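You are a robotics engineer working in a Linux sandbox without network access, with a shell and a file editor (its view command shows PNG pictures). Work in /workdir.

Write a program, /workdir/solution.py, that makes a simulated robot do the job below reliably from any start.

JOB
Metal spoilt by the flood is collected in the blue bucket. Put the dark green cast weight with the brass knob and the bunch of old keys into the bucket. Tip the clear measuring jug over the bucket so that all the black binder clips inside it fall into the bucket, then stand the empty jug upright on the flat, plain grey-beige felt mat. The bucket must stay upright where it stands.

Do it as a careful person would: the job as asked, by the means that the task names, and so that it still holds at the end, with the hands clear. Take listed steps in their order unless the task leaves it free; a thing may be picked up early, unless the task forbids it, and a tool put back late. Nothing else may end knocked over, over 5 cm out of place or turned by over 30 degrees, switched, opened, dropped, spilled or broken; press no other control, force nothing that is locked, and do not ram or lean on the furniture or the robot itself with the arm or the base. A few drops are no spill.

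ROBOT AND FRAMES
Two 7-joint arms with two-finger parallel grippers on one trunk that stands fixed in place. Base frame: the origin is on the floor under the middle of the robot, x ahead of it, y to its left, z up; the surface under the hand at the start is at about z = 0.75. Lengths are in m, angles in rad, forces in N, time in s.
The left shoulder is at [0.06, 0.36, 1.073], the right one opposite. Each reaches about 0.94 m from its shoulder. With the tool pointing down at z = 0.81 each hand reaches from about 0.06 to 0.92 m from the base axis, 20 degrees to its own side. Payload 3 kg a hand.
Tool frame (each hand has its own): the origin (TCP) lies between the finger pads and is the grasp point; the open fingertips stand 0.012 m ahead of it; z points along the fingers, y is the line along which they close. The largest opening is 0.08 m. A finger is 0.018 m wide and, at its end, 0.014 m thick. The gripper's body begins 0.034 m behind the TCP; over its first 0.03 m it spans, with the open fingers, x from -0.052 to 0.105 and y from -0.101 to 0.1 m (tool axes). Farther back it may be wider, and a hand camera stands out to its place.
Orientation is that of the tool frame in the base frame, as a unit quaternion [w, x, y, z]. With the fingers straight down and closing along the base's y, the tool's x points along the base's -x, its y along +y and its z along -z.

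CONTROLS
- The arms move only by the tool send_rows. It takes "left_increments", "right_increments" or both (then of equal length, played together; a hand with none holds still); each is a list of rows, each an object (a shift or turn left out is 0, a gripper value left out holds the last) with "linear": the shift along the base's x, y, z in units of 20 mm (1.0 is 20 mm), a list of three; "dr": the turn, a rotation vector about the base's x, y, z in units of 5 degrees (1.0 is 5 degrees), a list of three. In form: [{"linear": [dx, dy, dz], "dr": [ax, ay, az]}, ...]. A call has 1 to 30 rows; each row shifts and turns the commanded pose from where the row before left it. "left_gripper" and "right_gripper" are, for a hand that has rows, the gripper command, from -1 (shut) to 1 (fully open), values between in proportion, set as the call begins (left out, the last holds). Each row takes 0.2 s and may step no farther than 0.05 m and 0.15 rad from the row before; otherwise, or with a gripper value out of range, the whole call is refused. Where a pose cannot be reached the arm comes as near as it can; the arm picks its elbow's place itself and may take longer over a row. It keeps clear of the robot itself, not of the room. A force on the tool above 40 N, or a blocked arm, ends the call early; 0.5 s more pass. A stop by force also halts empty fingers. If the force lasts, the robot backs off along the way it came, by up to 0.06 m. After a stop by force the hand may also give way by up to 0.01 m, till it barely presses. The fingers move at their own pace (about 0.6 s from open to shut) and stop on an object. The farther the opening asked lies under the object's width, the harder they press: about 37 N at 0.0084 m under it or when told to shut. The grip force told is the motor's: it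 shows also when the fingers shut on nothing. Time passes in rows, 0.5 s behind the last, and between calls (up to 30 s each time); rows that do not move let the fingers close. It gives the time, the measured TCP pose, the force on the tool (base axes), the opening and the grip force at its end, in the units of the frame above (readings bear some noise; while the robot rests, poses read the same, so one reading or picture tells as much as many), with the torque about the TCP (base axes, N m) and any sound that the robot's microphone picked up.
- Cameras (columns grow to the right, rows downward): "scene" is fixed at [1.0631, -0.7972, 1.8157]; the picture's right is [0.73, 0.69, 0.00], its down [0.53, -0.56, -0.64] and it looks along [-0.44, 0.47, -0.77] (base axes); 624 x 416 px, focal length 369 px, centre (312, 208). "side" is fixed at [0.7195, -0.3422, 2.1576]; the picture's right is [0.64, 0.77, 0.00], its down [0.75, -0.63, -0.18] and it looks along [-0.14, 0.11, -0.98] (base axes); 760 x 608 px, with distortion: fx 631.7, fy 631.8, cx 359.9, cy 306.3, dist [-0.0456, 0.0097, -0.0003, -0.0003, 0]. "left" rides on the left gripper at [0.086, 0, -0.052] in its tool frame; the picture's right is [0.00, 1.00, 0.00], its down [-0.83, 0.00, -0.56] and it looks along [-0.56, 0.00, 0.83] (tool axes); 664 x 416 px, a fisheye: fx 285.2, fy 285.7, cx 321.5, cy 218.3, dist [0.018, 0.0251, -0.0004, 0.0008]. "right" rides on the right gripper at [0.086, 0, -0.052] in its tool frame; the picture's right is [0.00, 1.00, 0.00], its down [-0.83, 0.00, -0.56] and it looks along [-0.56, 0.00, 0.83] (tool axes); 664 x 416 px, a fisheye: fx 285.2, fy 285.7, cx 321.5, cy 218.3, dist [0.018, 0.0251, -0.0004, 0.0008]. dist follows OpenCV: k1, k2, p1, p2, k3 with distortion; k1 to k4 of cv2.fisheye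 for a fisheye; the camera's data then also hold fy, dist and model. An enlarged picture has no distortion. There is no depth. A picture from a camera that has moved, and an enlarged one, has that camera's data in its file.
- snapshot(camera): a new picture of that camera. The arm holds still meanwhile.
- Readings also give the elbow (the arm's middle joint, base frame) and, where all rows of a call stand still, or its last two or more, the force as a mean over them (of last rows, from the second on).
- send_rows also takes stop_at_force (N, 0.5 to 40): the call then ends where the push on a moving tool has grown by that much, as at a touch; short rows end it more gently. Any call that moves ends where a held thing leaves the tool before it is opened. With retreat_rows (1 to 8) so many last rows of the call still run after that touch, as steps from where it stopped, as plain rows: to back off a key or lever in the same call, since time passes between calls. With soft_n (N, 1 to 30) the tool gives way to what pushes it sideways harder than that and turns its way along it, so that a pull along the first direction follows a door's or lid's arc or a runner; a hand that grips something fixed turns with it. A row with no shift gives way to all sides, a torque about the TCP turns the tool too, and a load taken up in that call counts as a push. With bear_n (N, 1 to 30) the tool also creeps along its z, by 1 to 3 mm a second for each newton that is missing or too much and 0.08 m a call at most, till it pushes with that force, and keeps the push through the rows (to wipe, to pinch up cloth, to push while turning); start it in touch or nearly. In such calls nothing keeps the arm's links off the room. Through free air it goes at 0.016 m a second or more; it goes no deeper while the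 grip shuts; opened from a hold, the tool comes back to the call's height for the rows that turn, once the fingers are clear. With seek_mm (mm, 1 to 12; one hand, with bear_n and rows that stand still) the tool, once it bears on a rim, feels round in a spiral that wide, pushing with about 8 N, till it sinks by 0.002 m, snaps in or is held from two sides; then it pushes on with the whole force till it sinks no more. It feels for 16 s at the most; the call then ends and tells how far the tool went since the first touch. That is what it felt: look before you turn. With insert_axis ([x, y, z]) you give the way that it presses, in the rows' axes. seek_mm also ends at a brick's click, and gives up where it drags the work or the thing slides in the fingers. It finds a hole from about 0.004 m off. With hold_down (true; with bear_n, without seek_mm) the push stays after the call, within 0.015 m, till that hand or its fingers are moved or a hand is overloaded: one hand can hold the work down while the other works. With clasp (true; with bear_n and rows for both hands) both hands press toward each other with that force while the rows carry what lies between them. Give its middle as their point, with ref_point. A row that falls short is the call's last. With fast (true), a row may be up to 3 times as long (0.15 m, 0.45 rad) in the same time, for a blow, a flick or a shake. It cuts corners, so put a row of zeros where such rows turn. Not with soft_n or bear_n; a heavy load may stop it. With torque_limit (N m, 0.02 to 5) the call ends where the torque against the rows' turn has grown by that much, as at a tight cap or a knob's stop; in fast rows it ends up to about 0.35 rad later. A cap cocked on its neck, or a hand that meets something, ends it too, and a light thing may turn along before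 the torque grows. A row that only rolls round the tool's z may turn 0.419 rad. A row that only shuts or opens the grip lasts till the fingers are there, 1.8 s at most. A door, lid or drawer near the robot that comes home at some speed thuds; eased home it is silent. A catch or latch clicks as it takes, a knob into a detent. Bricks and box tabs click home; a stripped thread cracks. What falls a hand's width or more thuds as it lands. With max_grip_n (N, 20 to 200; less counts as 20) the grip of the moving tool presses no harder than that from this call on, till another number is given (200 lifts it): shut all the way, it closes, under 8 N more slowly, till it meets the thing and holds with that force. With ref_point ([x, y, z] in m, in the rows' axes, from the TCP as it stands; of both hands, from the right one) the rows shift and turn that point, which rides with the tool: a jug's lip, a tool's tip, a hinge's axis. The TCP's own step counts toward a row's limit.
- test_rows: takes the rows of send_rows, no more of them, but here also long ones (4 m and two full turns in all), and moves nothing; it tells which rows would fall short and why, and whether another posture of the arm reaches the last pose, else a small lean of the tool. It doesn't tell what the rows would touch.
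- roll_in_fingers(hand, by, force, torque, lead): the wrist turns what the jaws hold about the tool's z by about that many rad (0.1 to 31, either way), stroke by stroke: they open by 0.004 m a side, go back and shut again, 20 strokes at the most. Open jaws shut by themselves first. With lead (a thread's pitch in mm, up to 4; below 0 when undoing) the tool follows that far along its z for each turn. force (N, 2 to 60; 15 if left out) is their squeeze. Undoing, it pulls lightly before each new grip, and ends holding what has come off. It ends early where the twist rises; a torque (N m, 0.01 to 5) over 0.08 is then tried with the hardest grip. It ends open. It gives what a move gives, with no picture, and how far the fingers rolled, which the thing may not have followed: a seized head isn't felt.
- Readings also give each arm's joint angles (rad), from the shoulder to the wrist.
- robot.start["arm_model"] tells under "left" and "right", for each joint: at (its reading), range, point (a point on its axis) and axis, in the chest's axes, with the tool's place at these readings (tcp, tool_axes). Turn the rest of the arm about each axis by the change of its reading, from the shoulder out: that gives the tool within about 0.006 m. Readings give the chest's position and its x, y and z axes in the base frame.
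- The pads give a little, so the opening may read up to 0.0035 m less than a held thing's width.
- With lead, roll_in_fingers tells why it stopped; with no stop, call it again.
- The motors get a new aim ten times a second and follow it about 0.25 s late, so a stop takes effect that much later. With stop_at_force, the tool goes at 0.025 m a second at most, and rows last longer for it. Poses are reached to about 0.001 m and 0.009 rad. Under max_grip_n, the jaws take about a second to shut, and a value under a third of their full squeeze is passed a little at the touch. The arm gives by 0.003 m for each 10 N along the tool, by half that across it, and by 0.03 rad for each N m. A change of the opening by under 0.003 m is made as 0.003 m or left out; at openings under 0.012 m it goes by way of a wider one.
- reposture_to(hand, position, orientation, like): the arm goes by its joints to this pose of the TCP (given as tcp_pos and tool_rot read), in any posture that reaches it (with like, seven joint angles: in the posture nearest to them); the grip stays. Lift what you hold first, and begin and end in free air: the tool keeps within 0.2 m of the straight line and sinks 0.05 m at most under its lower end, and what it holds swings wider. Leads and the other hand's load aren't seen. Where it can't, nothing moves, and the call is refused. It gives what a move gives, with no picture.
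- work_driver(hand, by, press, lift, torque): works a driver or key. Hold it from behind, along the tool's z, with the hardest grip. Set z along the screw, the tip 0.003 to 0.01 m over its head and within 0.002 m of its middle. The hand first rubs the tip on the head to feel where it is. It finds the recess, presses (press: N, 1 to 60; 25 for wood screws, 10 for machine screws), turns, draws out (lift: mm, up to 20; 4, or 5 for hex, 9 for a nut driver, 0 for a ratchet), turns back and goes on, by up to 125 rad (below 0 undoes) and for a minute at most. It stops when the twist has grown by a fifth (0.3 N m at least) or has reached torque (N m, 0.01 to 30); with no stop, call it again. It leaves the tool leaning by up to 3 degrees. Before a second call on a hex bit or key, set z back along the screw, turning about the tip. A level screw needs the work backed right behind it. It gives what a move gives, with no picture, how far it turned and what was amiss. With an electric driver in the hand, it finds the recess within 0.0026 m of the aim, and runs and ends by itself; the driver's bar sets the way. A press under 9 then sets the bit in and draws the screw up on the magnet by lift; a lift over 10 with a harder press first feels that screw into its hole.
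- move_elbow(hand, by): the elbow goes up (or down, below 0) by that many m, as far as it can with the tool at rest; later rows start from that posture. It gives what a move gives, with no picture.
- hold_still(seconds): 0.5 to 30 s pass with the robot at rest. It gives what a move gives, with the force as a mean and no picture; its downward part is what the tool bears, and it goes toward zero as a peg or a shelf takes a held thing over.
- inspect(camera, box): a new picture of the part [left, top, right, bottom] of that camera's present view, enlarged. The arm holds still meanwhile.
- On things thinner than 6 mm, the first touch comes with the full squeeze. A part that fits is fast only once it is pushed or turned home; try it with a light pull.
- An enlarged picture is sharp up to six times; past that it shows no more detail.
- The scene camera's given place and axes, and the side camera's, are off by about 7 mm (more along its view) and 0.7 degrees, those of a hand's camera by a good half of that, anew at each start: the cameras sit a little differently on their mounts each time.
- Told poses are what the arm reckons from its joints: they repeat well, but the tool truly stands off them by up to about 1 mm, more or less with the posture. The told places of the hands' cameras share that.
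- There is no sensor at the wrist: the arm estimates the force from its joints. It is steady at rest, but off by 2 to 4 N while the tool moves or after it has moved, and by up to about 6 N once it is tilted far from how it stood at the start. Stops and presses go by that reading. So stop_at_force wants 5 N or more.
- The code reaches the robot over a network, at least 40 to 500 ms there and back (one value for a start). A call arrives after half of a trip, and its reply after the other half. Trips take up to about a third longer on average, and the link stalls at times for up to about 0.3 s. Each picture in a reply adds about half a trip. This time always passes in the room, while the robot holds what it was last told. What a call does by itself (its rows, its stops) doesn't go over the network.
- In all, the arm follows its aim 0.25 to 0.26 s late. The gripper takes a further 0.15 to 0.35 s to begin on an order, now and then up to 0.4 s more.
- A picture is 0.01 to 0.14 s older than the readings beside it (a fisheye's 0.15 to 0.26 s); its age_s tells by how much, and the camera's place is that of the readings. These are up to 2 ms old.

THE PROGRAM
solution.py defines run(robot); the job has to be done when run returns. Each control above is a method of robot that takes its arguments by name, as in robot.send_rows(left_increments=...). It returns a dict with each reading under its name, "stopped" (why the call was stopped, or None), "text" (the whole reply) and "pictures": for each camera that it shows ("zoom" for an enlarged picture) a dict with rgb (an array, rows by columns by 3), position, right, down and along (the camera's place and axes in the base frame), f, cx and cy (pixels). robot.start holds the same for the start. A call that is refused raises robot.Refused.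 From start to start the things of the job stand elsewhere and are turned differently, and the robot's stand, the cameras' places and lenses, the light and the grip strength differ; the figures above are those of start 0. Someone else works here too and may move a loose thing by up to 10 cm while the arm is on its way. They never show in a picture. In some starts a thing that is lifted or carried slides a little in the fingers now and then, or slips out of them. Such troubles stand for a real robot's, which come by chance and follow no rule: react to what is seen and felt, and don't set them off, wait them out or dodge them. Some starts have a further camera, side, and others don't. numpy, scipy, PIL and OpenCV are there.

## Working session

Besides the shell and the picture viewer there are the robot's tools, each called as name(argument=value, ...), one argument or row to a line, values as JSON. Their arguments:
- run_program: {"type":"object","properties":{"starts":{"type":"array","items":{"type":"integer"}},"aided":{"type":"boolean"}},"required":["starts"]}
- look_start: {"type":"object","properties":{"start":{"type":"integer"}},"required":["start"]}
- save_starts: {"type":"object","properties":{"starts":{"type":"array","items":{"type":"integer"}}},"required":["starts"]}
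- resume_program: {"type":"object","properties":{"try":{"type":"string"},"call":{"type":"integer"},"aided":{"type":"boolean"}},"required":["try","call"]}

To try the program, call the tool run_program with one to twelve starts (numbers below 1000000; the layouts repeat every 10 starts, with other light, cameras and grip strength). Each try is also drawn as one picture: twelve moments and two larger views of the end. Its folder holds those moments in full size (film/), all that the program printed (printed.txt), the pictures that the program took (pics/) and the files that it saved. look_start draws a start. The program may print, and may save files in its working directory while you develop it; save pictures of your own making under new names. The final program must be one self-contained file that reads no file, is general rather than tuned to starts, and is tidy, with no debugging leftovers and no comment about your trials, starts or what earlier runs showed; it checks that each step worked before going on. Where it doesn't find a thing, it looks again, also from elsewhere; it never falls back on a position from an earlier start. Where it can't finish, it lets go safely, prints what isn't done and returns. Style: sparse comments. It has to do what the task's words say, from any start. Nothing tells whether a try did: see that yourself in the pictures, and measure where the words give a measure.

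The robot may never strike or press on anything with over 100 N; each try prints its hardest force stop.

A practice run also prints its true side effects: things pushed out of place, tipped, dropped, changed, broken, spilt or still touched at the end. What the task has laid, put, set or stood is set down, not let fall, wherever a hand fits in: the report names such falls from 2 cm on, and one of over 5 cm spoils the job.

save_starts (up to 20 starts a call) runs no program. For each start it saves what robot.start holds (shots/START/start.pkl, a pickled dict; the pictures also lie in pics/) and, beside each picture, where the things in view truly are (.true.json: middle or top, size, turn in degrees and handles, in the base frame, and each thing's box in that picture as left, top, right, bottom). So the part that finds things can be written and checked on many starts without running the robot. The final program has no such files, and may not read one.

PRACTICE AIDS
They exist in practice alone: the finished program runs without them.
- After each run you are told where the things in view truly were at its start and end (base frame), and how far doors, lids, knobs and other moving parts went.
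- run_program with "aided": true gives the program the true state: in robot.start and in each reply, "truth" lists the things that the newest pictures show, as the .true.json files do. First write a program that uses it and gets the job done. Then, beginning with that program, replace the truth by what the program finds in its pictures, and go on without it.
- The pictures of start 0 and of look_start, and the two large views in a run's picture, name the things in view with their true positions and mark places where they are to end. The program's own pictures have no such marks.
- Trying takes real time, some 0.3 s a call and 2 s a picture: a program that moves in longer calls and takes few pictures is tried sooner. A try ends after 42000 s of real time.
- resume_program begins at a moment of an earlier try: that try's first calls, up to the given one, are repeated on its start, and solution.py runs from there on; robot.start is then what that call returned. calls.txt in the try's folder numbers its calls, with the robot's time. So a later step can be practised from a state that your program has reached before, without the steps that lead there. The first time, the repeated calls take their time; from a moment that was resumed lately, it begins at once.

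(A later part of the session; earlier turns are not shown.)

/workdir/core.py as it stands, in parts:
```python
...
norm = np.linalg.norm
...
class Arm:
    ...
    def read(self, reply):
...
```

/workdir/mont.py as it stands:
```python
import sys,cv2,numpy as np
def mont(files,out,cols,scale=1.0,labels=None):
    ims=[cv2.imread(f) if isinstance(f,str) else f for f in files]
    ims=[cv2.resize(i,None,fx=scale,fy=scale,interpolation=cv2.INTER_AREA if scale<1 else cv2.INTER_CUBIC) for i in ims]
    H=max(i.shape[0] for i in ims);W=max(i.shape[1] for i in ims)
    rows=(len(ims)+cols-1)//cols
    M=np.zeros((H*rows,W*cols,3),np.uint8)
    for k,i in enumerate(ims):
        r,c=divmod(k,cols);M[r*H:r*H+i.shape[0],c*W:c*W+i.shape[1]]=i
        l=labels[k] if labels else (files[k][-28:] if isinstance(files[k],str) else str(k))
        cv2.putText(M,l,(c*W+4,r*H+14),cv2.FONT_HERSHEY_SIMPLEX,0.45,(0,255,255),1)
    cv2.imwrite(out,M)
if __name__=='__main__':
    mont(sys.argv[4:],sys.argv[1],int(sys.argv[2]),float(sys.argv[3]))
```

```bash
cd /workdir && ls && cat build.sh && wc -l core.py vis.py find.py job.py spy.py dev.py && cat core.py
```

```text
build.sh
cam.py
core.py
dev.py
exp.py
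find.py
job.py
kin.py
lib0.py
mont.py
pics
runs
shots
solution.py
spy.py
start0
t.py
t2.py
t3.py
tr.py
v
vis.py
#!/bin/bash
cd /workdir; cat core.py vis.py find.py job.py > solution.py
[ "$1" = dev ] && cat spy.py $2 >> solution.py
python3 -c "import solution" && wc -l solution.py
  160 core.py
   74 vis.py
  140 find.py
  340 job.py
   73 spy.py
   11 dev.py
  798 total
import collections
import itertools

import cv2
import numpy as np
from scipy.spatial.transform import Rotation

TABLE = 0.75
RIM = 1.015
CARRY = RIM + 0.077
JUG_CARRY = RIM + 0.21
BENT_ELBOW = 0.72
EMPTY = 0.0012
CAMERA = np.array([0.086, 0, -0.052])
DOWN = np.diag([-1.0, 1.0, -1.0])
UP = np.array([0.0, 0.0, 1.0])
norm = np.linalg.norm

# Spheres (x, y, z, radius) round the gripper's body, in the tool frame.
HAND = np.array(
    [(x, y, z, 0.004) for x, z in ((-0.02, -0.039), (0.02, -0.039), (-0.026, -0.075), (0.026, -0.075))
     for y in np.linspace(-0.099, 0.099, 7)]
    + [(x, y, z, 0.004) for x, z in ((-0.049, -0.05), (-0.049, -0.083), (0.08, -0.04), (0.102, -0.052), (0.095, -0.075))
       for y in (-0.014, 0.014)]
    + [(0, 0, -0.135, 0.06), (0, 0, -0.2, 0.052), (0, 0, -0.24, 0.052)])


def spin(vector):
    return Rotation.from_rotvec(vector).as_matrix()


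def about(axis, degrees):
    return spin(np.radians(degrees) * np.eye(3)['xyz'.index(axis)])


HOOK_PLACE = np.array([-0.071, 0, 0.1325])
HOOK_TURN = about('z', -13) @ about('x', 90) @ DOWN


def turn_between(a, b):
    return Rotation.from_matrix(b @ a.T).as_rotvec()


def at(xy, z):
    return np.array([xy[0], xy[1], z])


def steps(start, poses, step, turn):
    """Evenly spaced poses from start through the given ones."""
    for (p0, r0), (p1, r1) in zip([start, *poses], poses):
        twist = turn_between(r0, r1)
        count = int(max(norm(p1 - p0) / step, norm(twist) / turn)) + 1
        for part in np.arange(1, count + 1) / count:
            yield p0 + part * (p1 - p0), spin(part * twist) @ r0


class Arm:
    def __init__(self, robot, side):
        self.robot, self.side = robot, side
        model, start = robot.start['arm_model'][side], robot.start
        chest, origin = np.array(start['chest axes']), np.array(start['chest position'])
        self.zero, self.limits = np.array(model['at']), np.array(model['range']).T
        self.pivots, self.tip = model['point'] @ chest + origin, model['tcp'] @ chest + origin
        self.hinges, self.tool = model['axis'] @ chest, (model['tool_axes'] @ chest).T
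        self.home = np.array([0.45, 0.5 if side == 'left' else -0.5, 1.2]), DOWN
        self.read(start)

    def read(self, reply):
        w, x, y, z = reply[self.side + '_tool_rot']
        self.rot = Rotation.from_quat([x, y, z, w]).as_matrix()
        self.pos = np.array(reply[self.side + '_tcp_pos'])
        self.joints = np.array(reply[self.side + '_joint angles'])
        self.width = reply[self.side + '_gripper_width']
        self.stopped = reply.get('stopped')
        self.reply = reply

    def move(self, *poses, step=0.04, turn=0.12, opening=None, **options):
        """Goes through the poses; tells whether it arrived."""
        path = [(self.pos, self.rot), *steps((self.pos, self.rot), poses, step, turn)]
        rows = [{'linear': ((p1 - p0) / 0.02).tolist(), 'dr': (np.degrees(turn_between(r0, r1)) / 5).tolist()}
                for (p0, r0), (p1, r1) in zip(path, path[1:])] or [{}]
        if opening is not None:
            options[self.side + '_gripper'] = opening / 0.04 - 1
        for first in range(0, len(rows), 30):
            self.read(self.robot.send_rows(**{self.side + '_increments': rows[first:first + 30]}, **options))
            pos, rot = path[min(first + 30, len(path) - 1)]
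            if self.stopped or norm(self.pos - pos) > 0.012 or norm(turn_between(self.rot, rot)) > 0.05:
                return False
        return True

    def view(self):
        return View(self.robot.snapshot(camera=self.side)['pictures'][self.side], self.rot, self.width)

    def zoom(self, view, point, span):
        middle, half = view.pixels(point), span * view.focal[0] / norm(point - view.eye)
        box = np.clip([*(middle - half), *(middle + half)], 0, view.rgb.shape[1::-1] * 2).astype(int).tolist()
        return View(self.robot.inspect(camera=self.side, box=box)['pictures']['zoom'], self.rot, self.width)

    def chain(self, joints):
        rot, shift, points, axes = np.eye(3), np.zeros(3), [], []
        for point, axis, step in zip(self.pivots, self.hinges, spin(self.hinges * (joints - self.zero)[:, None])):
            points.append(rot @ point + shift)
            axes.append(rot @ axis)
            shift, rot = shift + rot @ (point - step @ point), rot @ step
        return rot @ self.tip + shift, rot @ self.tool, np.array(points), np.array(axes)

    def sweep(self, poses):
        """Spheres that the wrist and forearm pass through on the way; None if it is out of reach."""
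        joints, spheres = self.joints, []
        low, high = self.limits[0] + 0.04, self.limits[1] - 0.04
        low[3] = BENT_ELBOW
        for pos, rot in steps((self.pos, self.rot), poses, 0.03, 0.12):
            for _ in range(15):
                tip, tool, points, axes = self.chain(joints)
                error = np.r_[pos - tip, 0.3 * turn_between(tool, rot)]
                if norm(error) < (0.002 if spheres else 0.015):
                    break
                lever = np.r_[np.cross(axes, tip - points).T, 0.3 * axes.T]
                joints = joints + lever.T @ np.linalg.solve(lever @ lever.T + 2e-4 * np.eye(6), error)
                joints = np.clip(joints, low, high)
            else:
                return None
            inward = axes[5] * (1 if self.side == 'right' else -1)
            back = axes[4] * np.sign(axes[4] @ (points[3] - points[5]))
            spheres += [(*points[5] + a * inward + b * back, r) for a, b, r in (
                (0, 0, 0.055), (0.045, 0, 0.06), (0.085, 0, 0.058), (0.085, 0.07, 0.042),
                (0.075, 0.14, 0.042), (0.02, 0.22, 0.068), (0, 0.3, 0.065))]
        return np.array(spheres)


class Bench:
    """What the arms have to keep clear of: the top, the bucket and the books along the back."""

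    def __init__(self):
        self.bucket, self.back = np.full(2, 9.0), 0.85

    def outward(self, point, radius):
        """The level shift that takes a point to at least that far from the bucket's axis."""
        off = point[:2] - self.bucket
        return at(off * max(0, radius / norm(off) - 1), 0)

    def gap(self, spheres, inside=False):
        x, z = spheres[:, 0], spheres[:, 2]
        off = norm(spheres[:, :2] - self.bucket, axis=1)
        beyond = off - np.interp(z, (TABLE, RIM), (0.100, 0.127) if inside else (0.103, 0.131))
        wall = np.hypot(beyond if inside else np.maximum(beyond, 0), np.maximum(z - RIM, 0))
        handle = np.hypot(off - 0.141, z - RIM + 0.019) - 0.019
        books = np.hypot(np.maximum(self.back - x, 0), np.maximum(z - 1.0, 0))
        return (np.min([wall, handle, books, z - TABLE + 0.004], axis=0) - spheres[:, 3]).min()

    def hand_gap(self, poses, inside=False):
        return self.gap(np.vstack([np.c_[pos + HAND[:, :3] @ rot.T, HAND[:, 3]] for pos, rot in poses]), inside)

    def allows(self, arm, poses, margin=0.012, inside=False):
        if self.hand_gap(poses[-1:], inside) < margin:
            return False
        if self.hand_gap(steps(poses[0], poses, 0.02, 0.1), inside) < margin:
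            return False
        spheres = arm.sweep(poses)
        return spheres is not None and self.gap(spheres, inside) > margin
```

```bash
cd /workdir && cat vis.py find.py
```

```text
class View:
    """A hand camera's picture with its place and lens."""

    def __init__(self, picture, tool, opening=0.08):
        self.rgb, self.eye = np.asarray(picture['rgb']), np.array(picture['position'])
        self.tool, self.opening = tool, opening
        self.focal = np.array([picture['f'], picture.get('fy', picture['f'])])
        self.centre = np.array([picture['cx'], picture['cy']])
        self.bend = picture['dist'] if picture.get('model') == 'fisheye' else None
        left, _, right = np.linalg.svd([picture['right'], picture['down'], picture['along']])
        self.axes = left @ right

    def pixels(self, points):
        local = (points - self.eye) @ self.axes.T
        off = norm(local[..., :2], axis=-1, keepdims=True) + 1e-12
        angle = np.minimum(np.arctan2(off, local[..., 2:]), 1.5)
        spread = np.tan(angle) if self.bend is None else angle * np.polyval([*self.bend[::-1], 1], angle ** 2)
        return local[..., :2] / off * spread * self.focal + self.centre

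    def shows(self, points):
        """Which points lie inside the picture and are not behind the fingers."""
        pixels, rays = self.pixels(points), points - self.eye
        inside = ((pixels > 2) & (pixels < np.array(self.rgb.shape[1::-1]) - 3)).all(axis=-1)
        x, y, z = np.moveaxis(rays @ self.tool, -1, 0)
        fingers = (x + 1.1 * z < 0) & (0.077 * abs(y) < -x * (self.opening / 2 + 0.035))
        return inside & (rays @ self.axes[2] > 0.45 * norm(rays, axis=-1)) & ~fingers & (x + 3 * z > 0)


class Plan:
    """A picture redrawn as seen from straight above on a level plane: rows along x, columns along y."""

    def __init__(self, view, centre, half, res):
        self.res, self.z = res, centre[2]
        self.xy = lattice(half, res) + centre[:2]
        points = np.dstack([self.xy, np.full(self.xy.shape[:2], self.z)])
        pixels = view.pixels(points).astype(np.float32)
        blur = max(0.7, 0.5 * res * view.focal[0] / norm(centre - view.eye))
        smooth = cv2.GaussianBlur(view.rgb.astype(np.float32), (0, 0), blur)
        self.seen = view.shows(points)
        self.log = np.log(cv2.remap(smooth, pixels[..., 0], pixels[..., 1], cv2.INTER_LINEAR) + 6)
        red, yellow = self.log[..., 0] - self.log[..., 1], self.log[..., 1] - self.log[..., 2]
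        self.blue = ramp(-red - yellow, 0.3, 0.7)
        sample = self.seen & (red > 0.14)
        wood = [np.median(c[sample]) if sample.sum() > 50 else usual
                for c, usual in ((red, 0.3), (yellow, 0.3), (self.log[..., 1], 4.5))]
        self.red, self.yellow, self.light = red - wood[0], yellow - wood[1], self.log[..., 1] - wood[2]
        self.other = ramp(-self.red, 0.08, 0.24)

    def peak(self, score):
        """The best score, and its place to a part of a cell."""
        i, j = np.unravel_index(np.argmax(score[1:-1, 1:-1]), np.subtract(score.shape, 2))
        shift = [(c - a) / max(4 * b - 2 * a - 2 * c, 1e-9) for a, b, c in (score[i:i + 3, j + 1], score[i + 1, j:j + 3])]
        return score[i + 1, j + 1], at(self.xy[i + 1, j + 1] + np.clip(shift, -0.5, 0.5) * self.res, self.z)

    def match(self, feature, pattern, half, yaws=(0,), where=True):
        """Best (score, point, yaw) of a pattern(u, v), a zero-mean kernel, over places and turns."""
        found = []
        for yaw in yaws:
            u, v = np.moveaxis(lattice(half, self.res) @ about('z', yaw)[:2, :2], -1, 0)
            layers = zip(np.moveaxis(np.atleast_3d(feature), -1, 0), np.moveaxis(np.atleast_3d(pattern(u, v)), -1, 0))
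            score = sum(cv2.filter2D(layer.astype(np.float32), -1, kernel.astype(np.float32)) for layer, kernel in layers)
            found.append((*self.peak(score * where * self.seen), yaw))
        return max(found, key=lambda f: f[0])


def lattice(half, res):
    line = np.arange(-round(half / res), round(half / res) + 1) * res
    return np.dstack(np.meshgrid(line, line, indexing='ij'))


def ramp(value, low, high):
    return np.clip((value - low) / (high - low), 0, 1)


Seen = collections.namedtuple('Seen', 'point yaw score upright', defaults=(True,))


def contrast(gap, inner, outer):
    """Kernel: the mean just inside an outline minus the mean just outside it."""
    inside, around = (gap < 0) & (gap > -inner), (gap >= 0) & (gap < outer)
    return inside / inside.sum() - around / around.sum()


def slab(u, v, length, width):
    return np.maximum(abs(u) - length / 2, abs(v) - width / 2)


def directions(image, floor):
    """Edge directions as doubled angles, fading out for slopes under floor."""
    dx, dy = np.gradient(np.atleast_3d(image), axis=(0, 1))
    xx, yy, xy = (dx * dx).sum(2), (dy * dy).sum(2), (dx * dy).sum(2)
    return np.dstack([xx - yy, 2 * xy]) / (xx + yy + floor ** 2)[..., None]


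def outline(gap):
    """Kernel: how well edges run along an outline."""
    near = np.exp(-(gap / 0.0025) ** 2)
    return directions(gap, 1e-6) * near[..., None] / near.sum()


def keys_pattern(u, v):
    gaps = []
    for angle in np.radians([-31, 0, 31]):
        along = (u + 0.022) * np.cos(angle) + v * np.sin(angle)
        across = v * np.cos(angle) - (u + 0.022) * np.sin(angle)
        gaps += [slab(along - 0.0175, across, 0.022, 0.022), slab(along - 0.042, across, 0.028, 0.008)]
    return contrast(np.min(gaps, axis=0), 1, 0.009)


def jug_pattern(u, v):
    spout = 0.013 * np.maximum(0, 1 - abs(np.arctan2(v, u)) / 0.6)
    return outline(np.minimum(np.hypot(u, v) - 0.059 - spout, slab(u + 0.078, v, 0.044, 0.019)))


def bare(plan, radius):
    """The share of bare wood round each cell, leaving the bucket aside."""
    size = (int(2 * radius / plan.res) | 1,) * 2
    counted = plan.seen * (1 - plan.blue)
    return cv2.blur((1 - plan.other) * counted, size) / (cv2.blur(counted, size) + 0.02)


def find_bucket(view, near, reach):
    plan = Plan(view, at(near, RIM - 0.003), reach + 0.16, 0.002 + reach / 200)
    blue = np.where(plan.seen, plan.blue, 0.5)
    score, point, _ = plan.match(blue, lambda u, v: contrast(np.hypot(u, v) - 0.137, 0.008, 0.008), 0.15)
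    return Seen(point, 0, score) if score > 0.3 else None


def find_weight(view, near, reach):
    plan = Plan(view, at(near, TABLE + 0.022), reach + 0.07, 0.0005 + reach / 200)
    dark = (plan.other > 0.5) & (plan.blue < 0.5) & (plan.light < 0.3) & plan.seen
    size = int(0.012 / plan.res)
    dark = cv2.morphologyEx(dark.astype(np.uint8), cv2.MORPH_OPEN, np.ones((size | 1, size | 1)))
    surround, found = bare(plan, 0.075), []
    for border in cv2.findContours(dark, cv2.RETR_EXTERNAL, cv2.CHAIN_APPROX_NONE)[0]:
        (j, i), sides, _ = cv2.minAreaRect(border)
        short, long = np.sort(sides) * plan.res
        filled = cv2.contourArea(border) / max(np.prod(sides), 1)
        if 0.024 < short < 0.085 and 0.05 < long < 0.13 and filled > 0.65:
            found.append((surround[int(i), int(j)] * filled, border[:, 0, ::-1]))
    score, cells = max(found, key=lambda f: f[0], default=(0, None))
    if score < 0.35:
        return None
    body = plan.xy[tuple(cells.T)]
    middle = (body.min(0) + body.max(0)) / 2
    top = Plan(view, at(middle, TABLE + 0.05), 0.035, 0.0005)
    knob, point, _ = top.match(ramp(top.yellow, -0.1, 0.25), lambda u, v: contrast(np.hypot(u, v) - 0.012, 1, 0.005),
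                               0.018, where=norm(top.xy - middle, axis=2) < 0.01)
    brass = plan.xy[(plan.yellow > 0.3) & (plan.red < 0.15) & (norm(plan.xy - middle, axis=2) < 0.045)]
    centre, sides, angle = cv2.minAreaRect(np.vstack([body, brass]).astype(np.float32) * 1000)
    yaw = angle + 90 * (sides[0] < sides[1])
    return Seen(point, yaw, knob) if knob > 0.55 else Seen(at(np.array(centre) / 1000, plan.z), yaw, score, False)


def find_keys(view, near, reach):
    plan = Plan(view, at(near, TABLE + 0.004), reach + 0.06, 0.0008 + reach / 300)
    size = int(0.035 / plan.res) | 1
    bucket = cv2.dilate(cv2.morphologyEx(plan.blue, cv2.MORPH_OPEN, np.ones((size, size))), np.ones((3, 3)))
    metal = np.maximum(plan.other, ramp(plan.yellow, 0.15, 0.4)) * (1 - bucket)
    score, point, yaw = plan.match(metal, keys_pattern, 0.055, range(0, 360, 10), bare(plan, 0.07) > 0.55)
    score, point, yaw = plan.match(metal, keys_pattern, 0.055, yaw + np.arange(-6, 7, 2), norm(plan.xy - point[:2], axis=2) < 0.01)
    return Seen(point, yaw, score) if score > (0.65 if view.bend is None else 0.42) else None


def find_jug(view, near, reach, foot=TABLE):
    plan = Plan(view, at(near, foot + 0.143), reach + 0.11, 0.0008 + reach / 300)
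    edges = directions(np.dstack([2 * plan.red, plan.light]), 8 * plan.res) * plan.seen[..., None]
    score, point, yaw = plan.match(edges, jug_pattern, 0.105, range(0, 360, 10), norm(plan.xy - near[:2], axis=2) < reach)
    score, point, yaw = plan.match(edges, jug_pattern, 0.105, yaw + np.arange(-6, 7, 1.5), norm(plan.xy - point[:2], axis=2) < 0.01)
    return Seen(point, yaw, score) if score > 0.36 else None


def find_mat(view, near, reach):
    plan = Plan(view, at(near, TABLE + 0.005), reach + 0.15, 0.003)
    felt = plan.other * (1 - plan.blue) * ramp(plan.light, 0.1, 0.3) * ramp(plan.yellow, -0.32, -0.22)
    score, point, yaw = plan.match(np.where(plan.seen, felt, 0.3), lambda u, v: contrast(slab(u, v, 0.2, 0.17), 1, 0.015),
                                   0.155, range(0, 180, 6))
    return Seen(point, yaw, score) if score > 0.55 else None


def find_jug_floor(view, near, foot):
    plan = Plan(view, at(near, foot + 0.002), 0.09, 0.0015)
    edges = directions(np.dstack([2 * plan.red, plan.light]), 0.015) * plan.seen[..., None]
    score, point, _ = plan.match(edges, lambda u, v: outline(np.hypot(u, v) - 0.048), 0.055)
    return Seen(point, 0, score)


def find_back(view, near):
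    """Where the bare top ends behind a place."""
    plan = Plan(view, at(near, TABLE), 0.3, 0.004)
    clutter = np.where(plan.seen, plan.other * (1 - plan.blue), 1) > 0.5
    clutter = cv2.morphologyEx(clutter.astype(np.uint8), cv2.MORPH_OPEN, np.ones((19, 19)))
    x = np.where((clutter > 0) & (plan.xy[..., 0] > near[0]), plan.xy[..., 0], near[0] + 0.3).min(axis=0)
    return np.percentile(x[abs(plan.xy[0, :, 1] - near[1]) < 0.12], 20)


def dark_area(view, centre, radius):
    """Area of black things on a level disc."""
    plan = Plan(view, centre, radius, 0.001)
    grey = abs(plan.log[..., 0] - plan.log[..., 2]) < 0.28
    inside = norm(plan.xy - centre[:2], axis=2) < radius
    white = np.percentile(np.log(view.rgb[..., 1] + 6.0), 97)
    return np.sum(grey & inside & (plan.log[..., 1] < white - 0.9)) * plan.res ** 2


def bucket_contents(view, bucket):
    """Areas of all that lies in the bucket, and of its bright steel."""
    plan = Plan(view, at(bucket, TABLE + 0.015), 0.1, 0.001)
    inside = norm(plan.xy - bucket, axis=2) < 0.1
    things = inside & (plan.blue < 0.5)
    steel = things & (plan.log[..., 0] > np.median(plan.log[..., 0][inside]) + 0.5)
    return np.array([things.sum(), steel.sum()]) * plan.res ** 2
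```

```bash
cd /workdir && cat job.py
```

```text
def leaning(yaw, leans):
    """The tool pointing down at that yaw, then leant ever more to all sides."""
    upright = about('z', yaw) @ DOWN
    yield upright
    for lean, way in itertools.product(leans, range(0, 360, 45)):
        yield about('z', way) @ about('y', lean) @ about('z', -way) @ upright


def cancel_mount_error(sightings):
    """Where a thing truly is, from its apparent places under different turns of the hand."""
    rows, places = [], []
    for view, point in sightings:
        ray = point - view.eye
        rows.append(np.c_[np.eye(2), (np.eye(3) - np.outer(ray / ray[2], UP))[:2] @ view.tool])
        places.append(point[:2])
    small = np.c_[np.zeros((3, 2)), 0.08 * np.eye(3)]
    fit = np.linalg.lstsq(np.vstack([*rows, small]), np.r_[np.ravel(places), 0, 0, 0], rcond=None)[0]
    return fit[:2], norm(fit[2:])


class Job:
    def __init__(self, robot):
        self.robot, self.bench = robot, Bench()
        self.left, self.right = Arm(robot, 'left'), Arm(robot, 'right')

    def route(self, arm, poses, margin):
        """The poses, or a detour to them, if the way is free."""
        return next((path for path in (poses, [arm.home, *poses]) if self.bench.allows(arm, path, margin)), None)

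    def look(self, arm, point, yaw=0, distance=0.3):
        """A picture from above a point, with nothing in the line of sight."""
        for rot in leaning(yaw, (12, 24, 36)):
            pos = point - rot @ [0.03, 0, distance]
            sight = np.c_[np.linspace(pos + rot @ CAMERA, point, 12)[:-2], np.full(10, 0.025)]
            in_bucket = norm(point[:2] - self.bench.bucket) < 0.05
            if self.bench.gap(sight, in_bucket) > 0 and (path := self.route(arm, [(pos, rot)], 0.04)):
                arm.move(*path, opening=0.08)
                break
        return arm.view()

    def search(self, arm, find, spots):
        """Looks from one spot after another and measures the first thing that stands a closer look."""
        for spot in spots:
            view = self.look(arm, at(spot, TABLE), distance=0.42)
            seen = find(view, np.add(spot, (0.12, 0)), 0.33)
            for _ in range(2):
                if seen and norm(seen.point[:2] - self.bench.bucket) > 0.1:
                    seen, steady = self.measure(arm, find, seen)
                    if steady:
                        return seen
        return None

    def measure(self, arm, find, seen):
        sightings = []
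        for yaw in (-90 if arm is self.left else 80, 0):
            wide = self.look(arm, seen.point, yaw)
            seen = find(wide, seen.point, 0.11)
            if seen is None or norm(seen.point[:2] - self.bench.bucket) < 0.1:
                return None, False
            view = arm.zoom(wide, seen.point, 0.125 if find is find_jug else 0.085)
            seen = find(view, seen.point, 0.015)
            if seen is None:
                return None, False
            sightings.append((view, seen.point))
        place, error = cancel_mount_error(sightings)
        if arm is self.left:
            self.bench.back = find_back(wide, place)
        return seen._replace(point=at(place, seen.point[2])), error < 0.016

    def find_bucket(self):
        views = (View(self.robot.start['pictures'][arm.side], arm.rot) for arm in (self.left, self.right))
        found = [find_bucket(view, (0.62, 0), 0.35) for view in views]
        for x, y in ((0.45, 0.15), (0.45, 0.45), (0.3, 0.0), (0.6, 0.1)):
            if any(found):
                self.bench.bucket = max(filter(None, found), key=lambda seen: seen.score).point[:2]
                return True
            self.left.move((np.array([x, y, 1.25]), DOWN))
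            found = [find_bucket(self.left.view(), (x + 0.15, y - 0.1), 0.35)]
        return False

    def bucket_moved(self, view):
        seen = find_bucket(view, self.bench.bucket, 0.11)
        moved = seen is not None and norm(seen.point[:2] - self.bench.bucket) > 0.02
        if moved:
            self.bench.bucket = seen.point[:2]
        return moved

    def look_in_bucket(self):
        for _ in range(2):
            view = self.look(self.left, at(self.bench.bucket, RIM), distance=0.19)
            if not self.bucket_moved(view):
                break
        if seen := find_bucket(view, self.bench.bucket, 0.02):
            self.bench.bucket = seen.point[:2]
        floor = at(self.bench.bucket, TABLE)
        return bucket_contents(self.left.zoom(view, floor, 0.12), self.bench.bucket)

    def collect(self, find, grips, gain):
        """Puts one thing into the bucket, and fetches it again wherever it falls."""
        before, last, failed = self.look_in_bucket(), [], []
        for _ in range(12):
            ring = [self.bench.bucket + 0.27 * about('z', way)[:2, 0] for way in (90, 140, 45, 180)]
            seen = self.search(self.left, find, [*last, (0.48, 0.42), *ring, (0.6, 0.68), (0.72, 0.45)])
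            if seen is None:
                break
            last = [seen.point[:2] - (0.08, 0)]
            if self.pick(find, seen, grips(seen), failed):
                delivered = self.deliver()
                contents = self.look_in_bucket()
                if delivered and (contents - before > gain).any():
                    return True
        return (self.look_in_bucket() - before > gain).any()

    def plan_pick(self, seen, grips, failed):
        choices = []
        for (cost, yaw, height, opening, widths), lean in itertools.product(grips, range(-60, 61, 12)):
            rot = about('z', yaw) @ about('y', lean) @ DOWN
            lowest = TABLE - 0.0005 - 0.012 * rot[2, 2] + 0.009 * abs(rot[2, 0])
            cost += 2 * abs(lean) + 0.15 * abs((yaw + 180) % 360 - 180)
            cost += sum(80 for other in failed if norm(turn_between(rot, other)) < 0.3)
            choices.append((cost, yaw, at(seen.point, max(height, lowest)), rot, opening, widths))
        choices.sort(key=lambda choice: choice[0])
        for margin, (_, yaw, pos, rot, opening, widths) in itertools.product((0.02, 0.007), choices):
            near = pos - 0.06 * rot[:, 2]
            if self.bench.hand_gap([(pos, rot)]) < margin:
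                continue
            for radius in (0.235, 0.3):
                clear = near + self.bench.outward(near, radius)
                off = clear[:2] - self.bench.bucket
                gate = at(self.bench.bucket + radius * off / norm(off), CARRY), about('z', yaw) @ DOWN
                way_in = [(at(clear, clear[2] + 0.1), rot), (clear, rot), (near, rot), (pos, rot)]
                way_out = [(near, rot), (clear, rot), gate]
                if path := self.route(self.left, way_in + way_out, margin):
                    return path[:-3], way_out, opening, widths
        return None

    def pick(self, find, seen, grips, failed):
        """Takes the thing and lifts it to beside the bucket's rim; tells whether it was taken."""
        arm, plan = self.left, self.plan_pick(seen, grips, failed)
        if plan is None:
            return False
        way_in, way_out, opening, (least, most) = plan
        taken = False
        if arm.move(*way_in[:-1], opening=opening) and still_there(arm.view(), find, seen):
            arm.move(way_in[-1], step=0.015, stop_at_force=8)
            arm.move(opening=0)
            taken = least < arm.width < most
            if not taken:
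                failed.append(arm.rot)
                arm.move(opening=opening)
        for pose in way_out:
            arm.move(pose) or arm.move(pose)
        return taken

    def plan_lowering(self):
        """Poses over the bucket and as deep in it as the hand and wrist have room."""
        arm, best = self.left, None
        held = np.degrees(np.arctan2(-arm.rot[1, 0], -arm.rot[0, 0]))
        for rot in itertools.chain(*zip(leaning(held, (8, 16, 24)), leaning(held / 2, (8, 16, 24)))):
            middle = self.bench.bucket + 0.06 * rot[:2, 2]
            top = at(middle, CARRY), rot
            if arm.sweep([top]) is None:
                continue
            depths = np.arange(TABLE + 0.06, CARRY, 0.01)
            z = next((z for z in depths if self.bench.allows(arm, [top, (at(middle, z), rot)], 0.011, True)), CARRY)
            if best is None or z < best[1][0][2]:
                best = top, (at(middle, z), rot)
            if z < 0.92:
                break
        return best

    def deliver(self):
        """Lowers the held thing into the bucket; tells whether it left the fingers inside the rim."""
        arm = self.left
        for _ in range(2):
            plan = self.plan_lowering()
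            if arm.width < EMPTY or plan is None or not arm.move(plan[0]):
                break
            if not self.bucket_moved(arm.view()):
                arm.move(plan[1], step=0.025)
                break
        inside = norm(arm.pos[:2] - self.bench.bucket) < 0.1
        if not inside and arm.width > EMPTY:
            aside = arm.pos + self.bench.outward(arm.pos, 0.3)
            arm.move((aside, arm.rot), (at(aside, 0.86), arm.rot))
            arm.move((at(aside, TABLE + 0.012), arm.rot), step=0.015, stop_at_force=6)
        arm.move(opening=0.08)
        arm.move((at(arm.pos, CARRY), arm.rot))
        return inside

    def hook_jug(self, jug, foot):
        """Takes the jug with one finger through its handle and lifts it above the bucket's rim."""
        arm, heading = self.right, about('z', jug.yaw)
        pos, rot = at(jug.point, foot) + heading @ HOOK_PLACE, heading @ HOOK_TURN
        entry = pos - 0.005 * heading[:, 0]
        near = entry - 0.06 * rot[:, 2]
        clear = pos + 0.015 * UP + self.bench.outward(jug.point, 0.245)
        way_in = [(near + 0.16 * UP, rot), (near, rot)]
        way_out = [(pos + 0.015 * UP, rot), (clear, rot), (at(clear, JUG_CARRY), rot)]
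        path = self.route(arm, [*way_in, (pos, rot), *way_out], 0.01)
        if path is None:
            return False
        if arm.move(*path[:-4], opening=0.04):
            floor = find_jug_floor(arm.view(), jug.point, foot)
            if norm(floor.point[:2] - jug.point[:2]) < 1 and arm.move((entry, rot), (pos, rot), step=0.015):
                arm.move(opening=0)
                if 0.007 < arm.width < 0.0125:
                    arm.move(*way_out)
                    return arm.width > EMPTY
                arm.move(opening=0.04)
        arm.move((entry, rot), *way_in[::-1], step=0.025)
        return False

    def plan_pour(self):
        """The hand rolls on the spot over the bucket, so the lip stays inside the rim even if the jug swings."""
        arm, bucket = self.right, self.bench.bucket
        bearing = np.degrees(np.arctan2(*(bucket - arm.pivots[0, :2])[::-1]))
        for tilt, short, first, last in itertools.product((135, 125, 115), (0.02, 0.04), (45, 60, 75), (25, 10, 40)):
            path = []
            for roll in np.linspace(0, tilt, 10):
                rot = level_tool(bearing + np.interp(roll, (0, 105), (first, last))) @ about('z', roll)
                path.append((at(bucket, np.interp(roll, (0, 75), (JUG_CARRY, 1.175))) - short * rot[:, 2], rot))
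            if self.bench.allows(arm, path, 0.02):
                return path
        return None

    def pour(self):
        arm, path = self.right, None
        for _ in range(3):
            path = self.plan_pour()
            if path is None or not arm.move(path[0]):
                return False
            if not self.bucket_moved(self.left.view()):
                break
        for attempt in range(3):
            arm.move(*path[1:7])
            arm.move(*path[7:], turn=0.07)
            pos, rot = arm.pos, arm.rot
            arm.move(*[(pos + 0.015 * UP, rot), (pos, rot)] * 3 * attempt)
            arm.move(*path[-2::-1])
            floor = arm.pos + arm.rot @ HOOK_TURN.T @ (0.012 * UP - HOOK_PLACE)
            if arm.width < EMPTY or dark_area(arm.view(), floor, 0.035) < 2e-4:
                break
        return arm.width > EMPTY

    def stand_jug(self, place):
        """Sets the jug down by touch; where it meets the top early it has swung, and the hand rolls it upright."""
        arm = self.right
        for yaw in (-20, 0, -40, 20, -60):
            heading = about('z', yaw)
            pos, level = place + heading @ HOOK_PLACE, heading @ HOOK_TURN
            path = [(at(pos, JUG_CARRY), level), (pos + 0.06 * UP, level)]
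            if self.bench.allows(arm, [*path, (pos, level), (pos - 0.07 * level[:, 2], level)], 0.02):
                break
        arm.move(*path)
        swing = 0
        for _ in range(7):
            rot = level @ about('z', -swing)
            arm.move((pos - 0.014 * UP, rot), step=0.012, stop_at_force=5)
            early = arm.pos[2] - pos[2] + 0.012 * (1 - np.cos(np.radians(swing)))
            if early < 0.005 or swing >= 70:
                break
            swing = min(70, swing + early / 0.002)
            arm.move((arm.pos + 0.012 * UP, rot), (arm.pos + 0.012 * UP, level @ about('z', -swing)))
        arm.move(opening=0.035)
        near = arm.pos - 0.07 * arm.rot[:, 2]
        arm.move((near, arm.rot), step=0.02)
        arm.move((near + 0.2 * UP, level))

    def empty_jug(self):
        """Pours the jug out and stands it on the mat; returns what is left undone."""
        arm, poured, hint = self.right, False, []
        self.look(self.left, at(self.bench.bucket + (-0.05, 0.36), TABLE), distance=0.45)
        spots = [(0.48, -0.4), (0.45, -0.15), (0.5, -0.7), (0.65, -0.35)]
        undone = ['the clips are not poured into the bucket', 'the jug does not stand on the mat']
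        for _ in range(6):
            views = (self.look(arm, at(spot, TABLE), distance=0.42) for spot in spots)
            mat = next(filter(None, (find_mat(view, (0.6, -0.45), 0.35) for view in views)), None)
            jug = self.search(arm, find_jug, hint + spots)
            if jug is None:
                break
            on_mat = mat is not None and slab(*((jug.point - mat.point) @ about('z', mat.yaw))[:2], 0.2, 0.17) < -0.05
            foot = TABLE + 0.005 * on_mat
            full = not poured or dark_area(arm.view(), at(jug.point, foot + 0.012), 0.04) > 2e-4
            undone = [text for text, open_ in (('the clips are not poured into the bucket', full),
                                               ('the jug does not stand on the mat', not on_mat)) if open_]
            if not full and (on_mat or mat is None):
                break
            if self.hook_jug(jug, foot):
                poured = self.pour() if full else poured
                place = mat.point if mat else at(jug.point, foot)
                self.stand_jug(place)
                hint = [place[:2] - (0.08, 0)]
        return undone

    def work(self):
        found = self.find_bucket()
        self.right.move(self.right.home)
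        if not found:
            return ['the bucket was not found, so nothing is done']
        undone = []
        if not self.collect(find_weight, weight_grips, (0.0015, 1)):
            undone.append('the weight is not in the bucket')
        if not self.collect(find_keys, keys_grips, (0.0003, 0.0001)):
            undone.append('the keys are not in the bucket')
        return undone + self.empty_jug()


def level_tool(bearing):
    return about('z', bearing - 90) @ about('x', 90) @ DOWN


def still_there(view, find, seen):
    if again := find(view, seen.point, 0.04):
        return norm(again.point[:2] - seen.point[:2]) < 0.015 or again.upright != seen.upright
    plan = Plan(view, seen.point, 0.06, 0.002)
    return np.maximum(plan.other, ramp(plan.yellow, 0.15, 0.4))[norm(plan.xy - seen.point[:2], axis=2) < 0.01].mean() > 0.4


def weight_grips(seen):
    """Ways to take it: (cost, yaw, height, opening, widths that show a sound grip)."""
    if seen.upright:
        return [(0, yaw, TABLE + 0.046, 0.06, (0.022, 0.026)) for yaw in range(-165, 100, 15)]
    return [(abs(skew) * 3, seen.yaw + skew + flip, TABLE + 0.028, 0.08, (0.02, 0.075))
            for skew in (0, -12, 12) for flip in (0, 180)]


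def keys_grips(seen):
    return [(cost, seen.yaw + skew + flip, TABLE, opening, (0.015, 0.076)) for flip in (0, 180)
            for cost, skew, opening in ((0, 0, 0.066), (25, -12, 0.066), (25, 12, 0.066), (70, 90, 0.08), (90, 30, 0.08))]


def run(robot):
    job = Job(robot)
    undone = job.work()
    for arm in (job.left, job.right):
        arm.move(arm.home)
    print('Not done: ' + '; '.join(undone) + '.' if undone else 'Done.')
```

```bash
cd /workdir && cat spy.py dev.py
```

```text
# ---- dev logger ----
import pickle, traceback, time
LOG=[]; EV=[]; ST={'truth':{}, 't':0}
def say(*a,loud=False):
    line='%4.0f '%ST['t']+' '.join(str(x) for x in a); EV.append(line)
    if loud: print(line)
class Spy:
    def __init__(s,r): s.r=r; s.start=r.start; s.Refused=r.Refused; s.note(r.start,'start')
    def note(s,o,name):
        ST['t']=o.get('time_s',ST['t'])
        for t in o.get('truth',[]):
            if t['name'] in('bench weight','bunch of keys','measuring jug','bucket','pressing felt'):
                old=ST['truth'].get(t['name'])
                if old and name!='start' and norm(np.subtract(old['centre'],t['centre']))>.006 and t['centre'][2]<(.84 if t['name']!='bucket' else 2) and abs(old['centre'][2]-t['centre'][2])<.004:
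                    say('  moved',t['name'],old['centre'][:2],old['yaw'],'->',t['centre'][:2],t['yaw'],'L',o.get('left_tcp_pos'),'R',o.get('right_tcp_pos'))
                ST['truth'][t['name']]=t
        extra=[x for x in o.get('text','').split('\n') if 'heard' in x or 'leant' in x]
        if (o.get('stopped') and 'as was asked' not in o['stopped']) or extra: say('  !',o.get('stopped'),extra,'L',o.get('left_tcp_pos'),'R',o.get('right_tcp_pos'))
    def __getattr__(s,name):
        def f(**kw):
            o=getattr(s.r,name)(**kw); s.note(o,name); return o
        return f
_vi=View.__init__
def vi(s,picture,tool,opening=.08):
    _vi(s,picture,tool,opening); s.n=len(LOG); LOG.append(dict(pic=picture,rot=tool,width=opening,truth=list(ST['truth'].values()),calls=[],t=ST['t']))
View.__init__=vi
def wrap(name,thing=None):
    f=globals()[name]
    def g(view,*a):
        r=f(view,*a); LOG[view.n]['calls'].append((name,a)); t=ST['truth'].get(thing); txt=r
        if isinstance(r,Seen):
            txt='%s y%.0f s%.2f%s'%(r.point[:2].round(3),r.yaw,r.score,'' if r.upright else ' LYING')
            if t: txt+=' err %s'%((r.point[:2]-tc(t))*1000).round(0)
        say('   #%d'%view.n,name,a[1:] if thing else '',txt); return r
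    globals()[name]=g
def tc(t):
    return np.array(t['centre'][:2])-(.015*about('z',t['yaw'])[:2,0] if 'jug' in t['name'] else 0)
NAMES={'find_bucket':'bucket','find_weight':'bench weight','find_keys':'bunch of keys','find_jug':'measuring jug','find_jug_floor':'measuring jug','find_mat':'pressing felt'}
for n,t in NAMES.items(): wrap(n,t); globals()[n].thing=t
for n in ('find_back','dark_area','bucket_contents'): wrap(n)
def method(name,show):
    f=getattr(Job,name)
    def g(s,*a,**k):
        t0=time.process_time(); r=f(s,*a,**k); say(name,show(s,r,*a),'(cpu %.1f)'%(time.process_time()-t0)); return r
    setattr(Job,name,g)
def lean(R): return 'yaw%.0f lean%.0f'%(np.degrees(np.arctan2(R[1,1],R[0,1]))-90,np.degrees(np.arccos(-R[2,2].clip(-1,1))))
def sm(s,r,arm,find,seen):
    t=ST['truth'].get(find.thing)
    return r[1], r[0] and (r[0].point[:2].round(4), t and ('ERR',((r[0].point[:2]-tc(t))*1000).round(1),'dyaw %.0f'%((r[0].yaw-t['yaw']+90)%180-90),'tilt',t['tilt']))
method('measure',sm)
method('plan_pick',lambda s,r,*a: r and (lean(r[0][-1][1]),'r %.3f'%norm(r[0][-1][0][:2]-s.bench.bucket),'back %.2f'%s.bench.back,len(r[0])))
method('pick',lambda s,r,*a:(r,s.left.width))
method('plan_lowering',lambda s,r:r and (lean(r[1][1]),r[1][0].round(3)))
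method('deliver',lambda s,r:r)
method('hook_jug',lambda s,r,*a:(r,s.right.width))
method('plan_pour',lambda s,r:r and (np.degrees(norm(turn_between(r[0][1],r[-1][1]))).round(),r[-1][0].round(3),r[-1][1][:,2].round(2)))
method('pour',lambda s,r:(r,s.right.width))
method('stand_jug',lambda s,r,*a:ST['truth'].get('measuring jug',{}).get('tilt'))
_mv=Arm.move
def mv(s,*p,**k):
    r=_mv(s,*p,**k)
    if k.get('opening')==0: say('  grip',s.side,s.width,s.pos)
    elif not r: say('  short',s.side,s.pos,'for',p and p[-1][0].round(3),(s.stopped or '')[-40:],s.joints)
    return r
Arm.move=mv
_run=run
def run(robot):
    try: _run(Spy(robot))
    except Exception: print(traceback.format_exc()[-700:])
    finally:
        pickle.dump(LOG,open('log.pkl','wb')); open('events.txt','w').write('\n'.join(EV).replace('np.float64','').replace('array','')+'\n')
import pickle,glob,time,types
import numpy as np
np.set_printoptions(precision=3,suppress=True,linewidth=170)
exec(open('core.py').read()+open('vis.py').read()+open('find.py').read())
from mont import mont
def start(s): return pickle.load(open(f'shots/{s%20 if s%20<20 else s%10}/start.pkl','rb'))
def log(run): return pickle.load(open(f'runs/{run}/log.pkl','rb'))
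def T(l,name):
    x=[t for t in l['truth'] if t['name']==name]; return x[0] if x else None
def fake(s): return types.SimpleNamespace(start=start(s))
def bgr(im): return np.clip(im,0,255).astype(np.uint8)[:,:,::-1].copy() if im.ndim==3 else cv2.cvtColor(np.clip(im,0,255).astype(np.uint8),cv2.COLOR_GRAY2BGR)
```

```bash
cd /workdir && python3 - <<'E'
s=open('job.py').read()
s=s.replace("if norm(floor.point[:2] - jug.point[:2]) < 1 and","if norm(floor.point[:2] - jug.point[:2]) < 0.02 and")
open('job.py','w').write(s)
E
./build.sh dev
```

```text
787 solution.py
```

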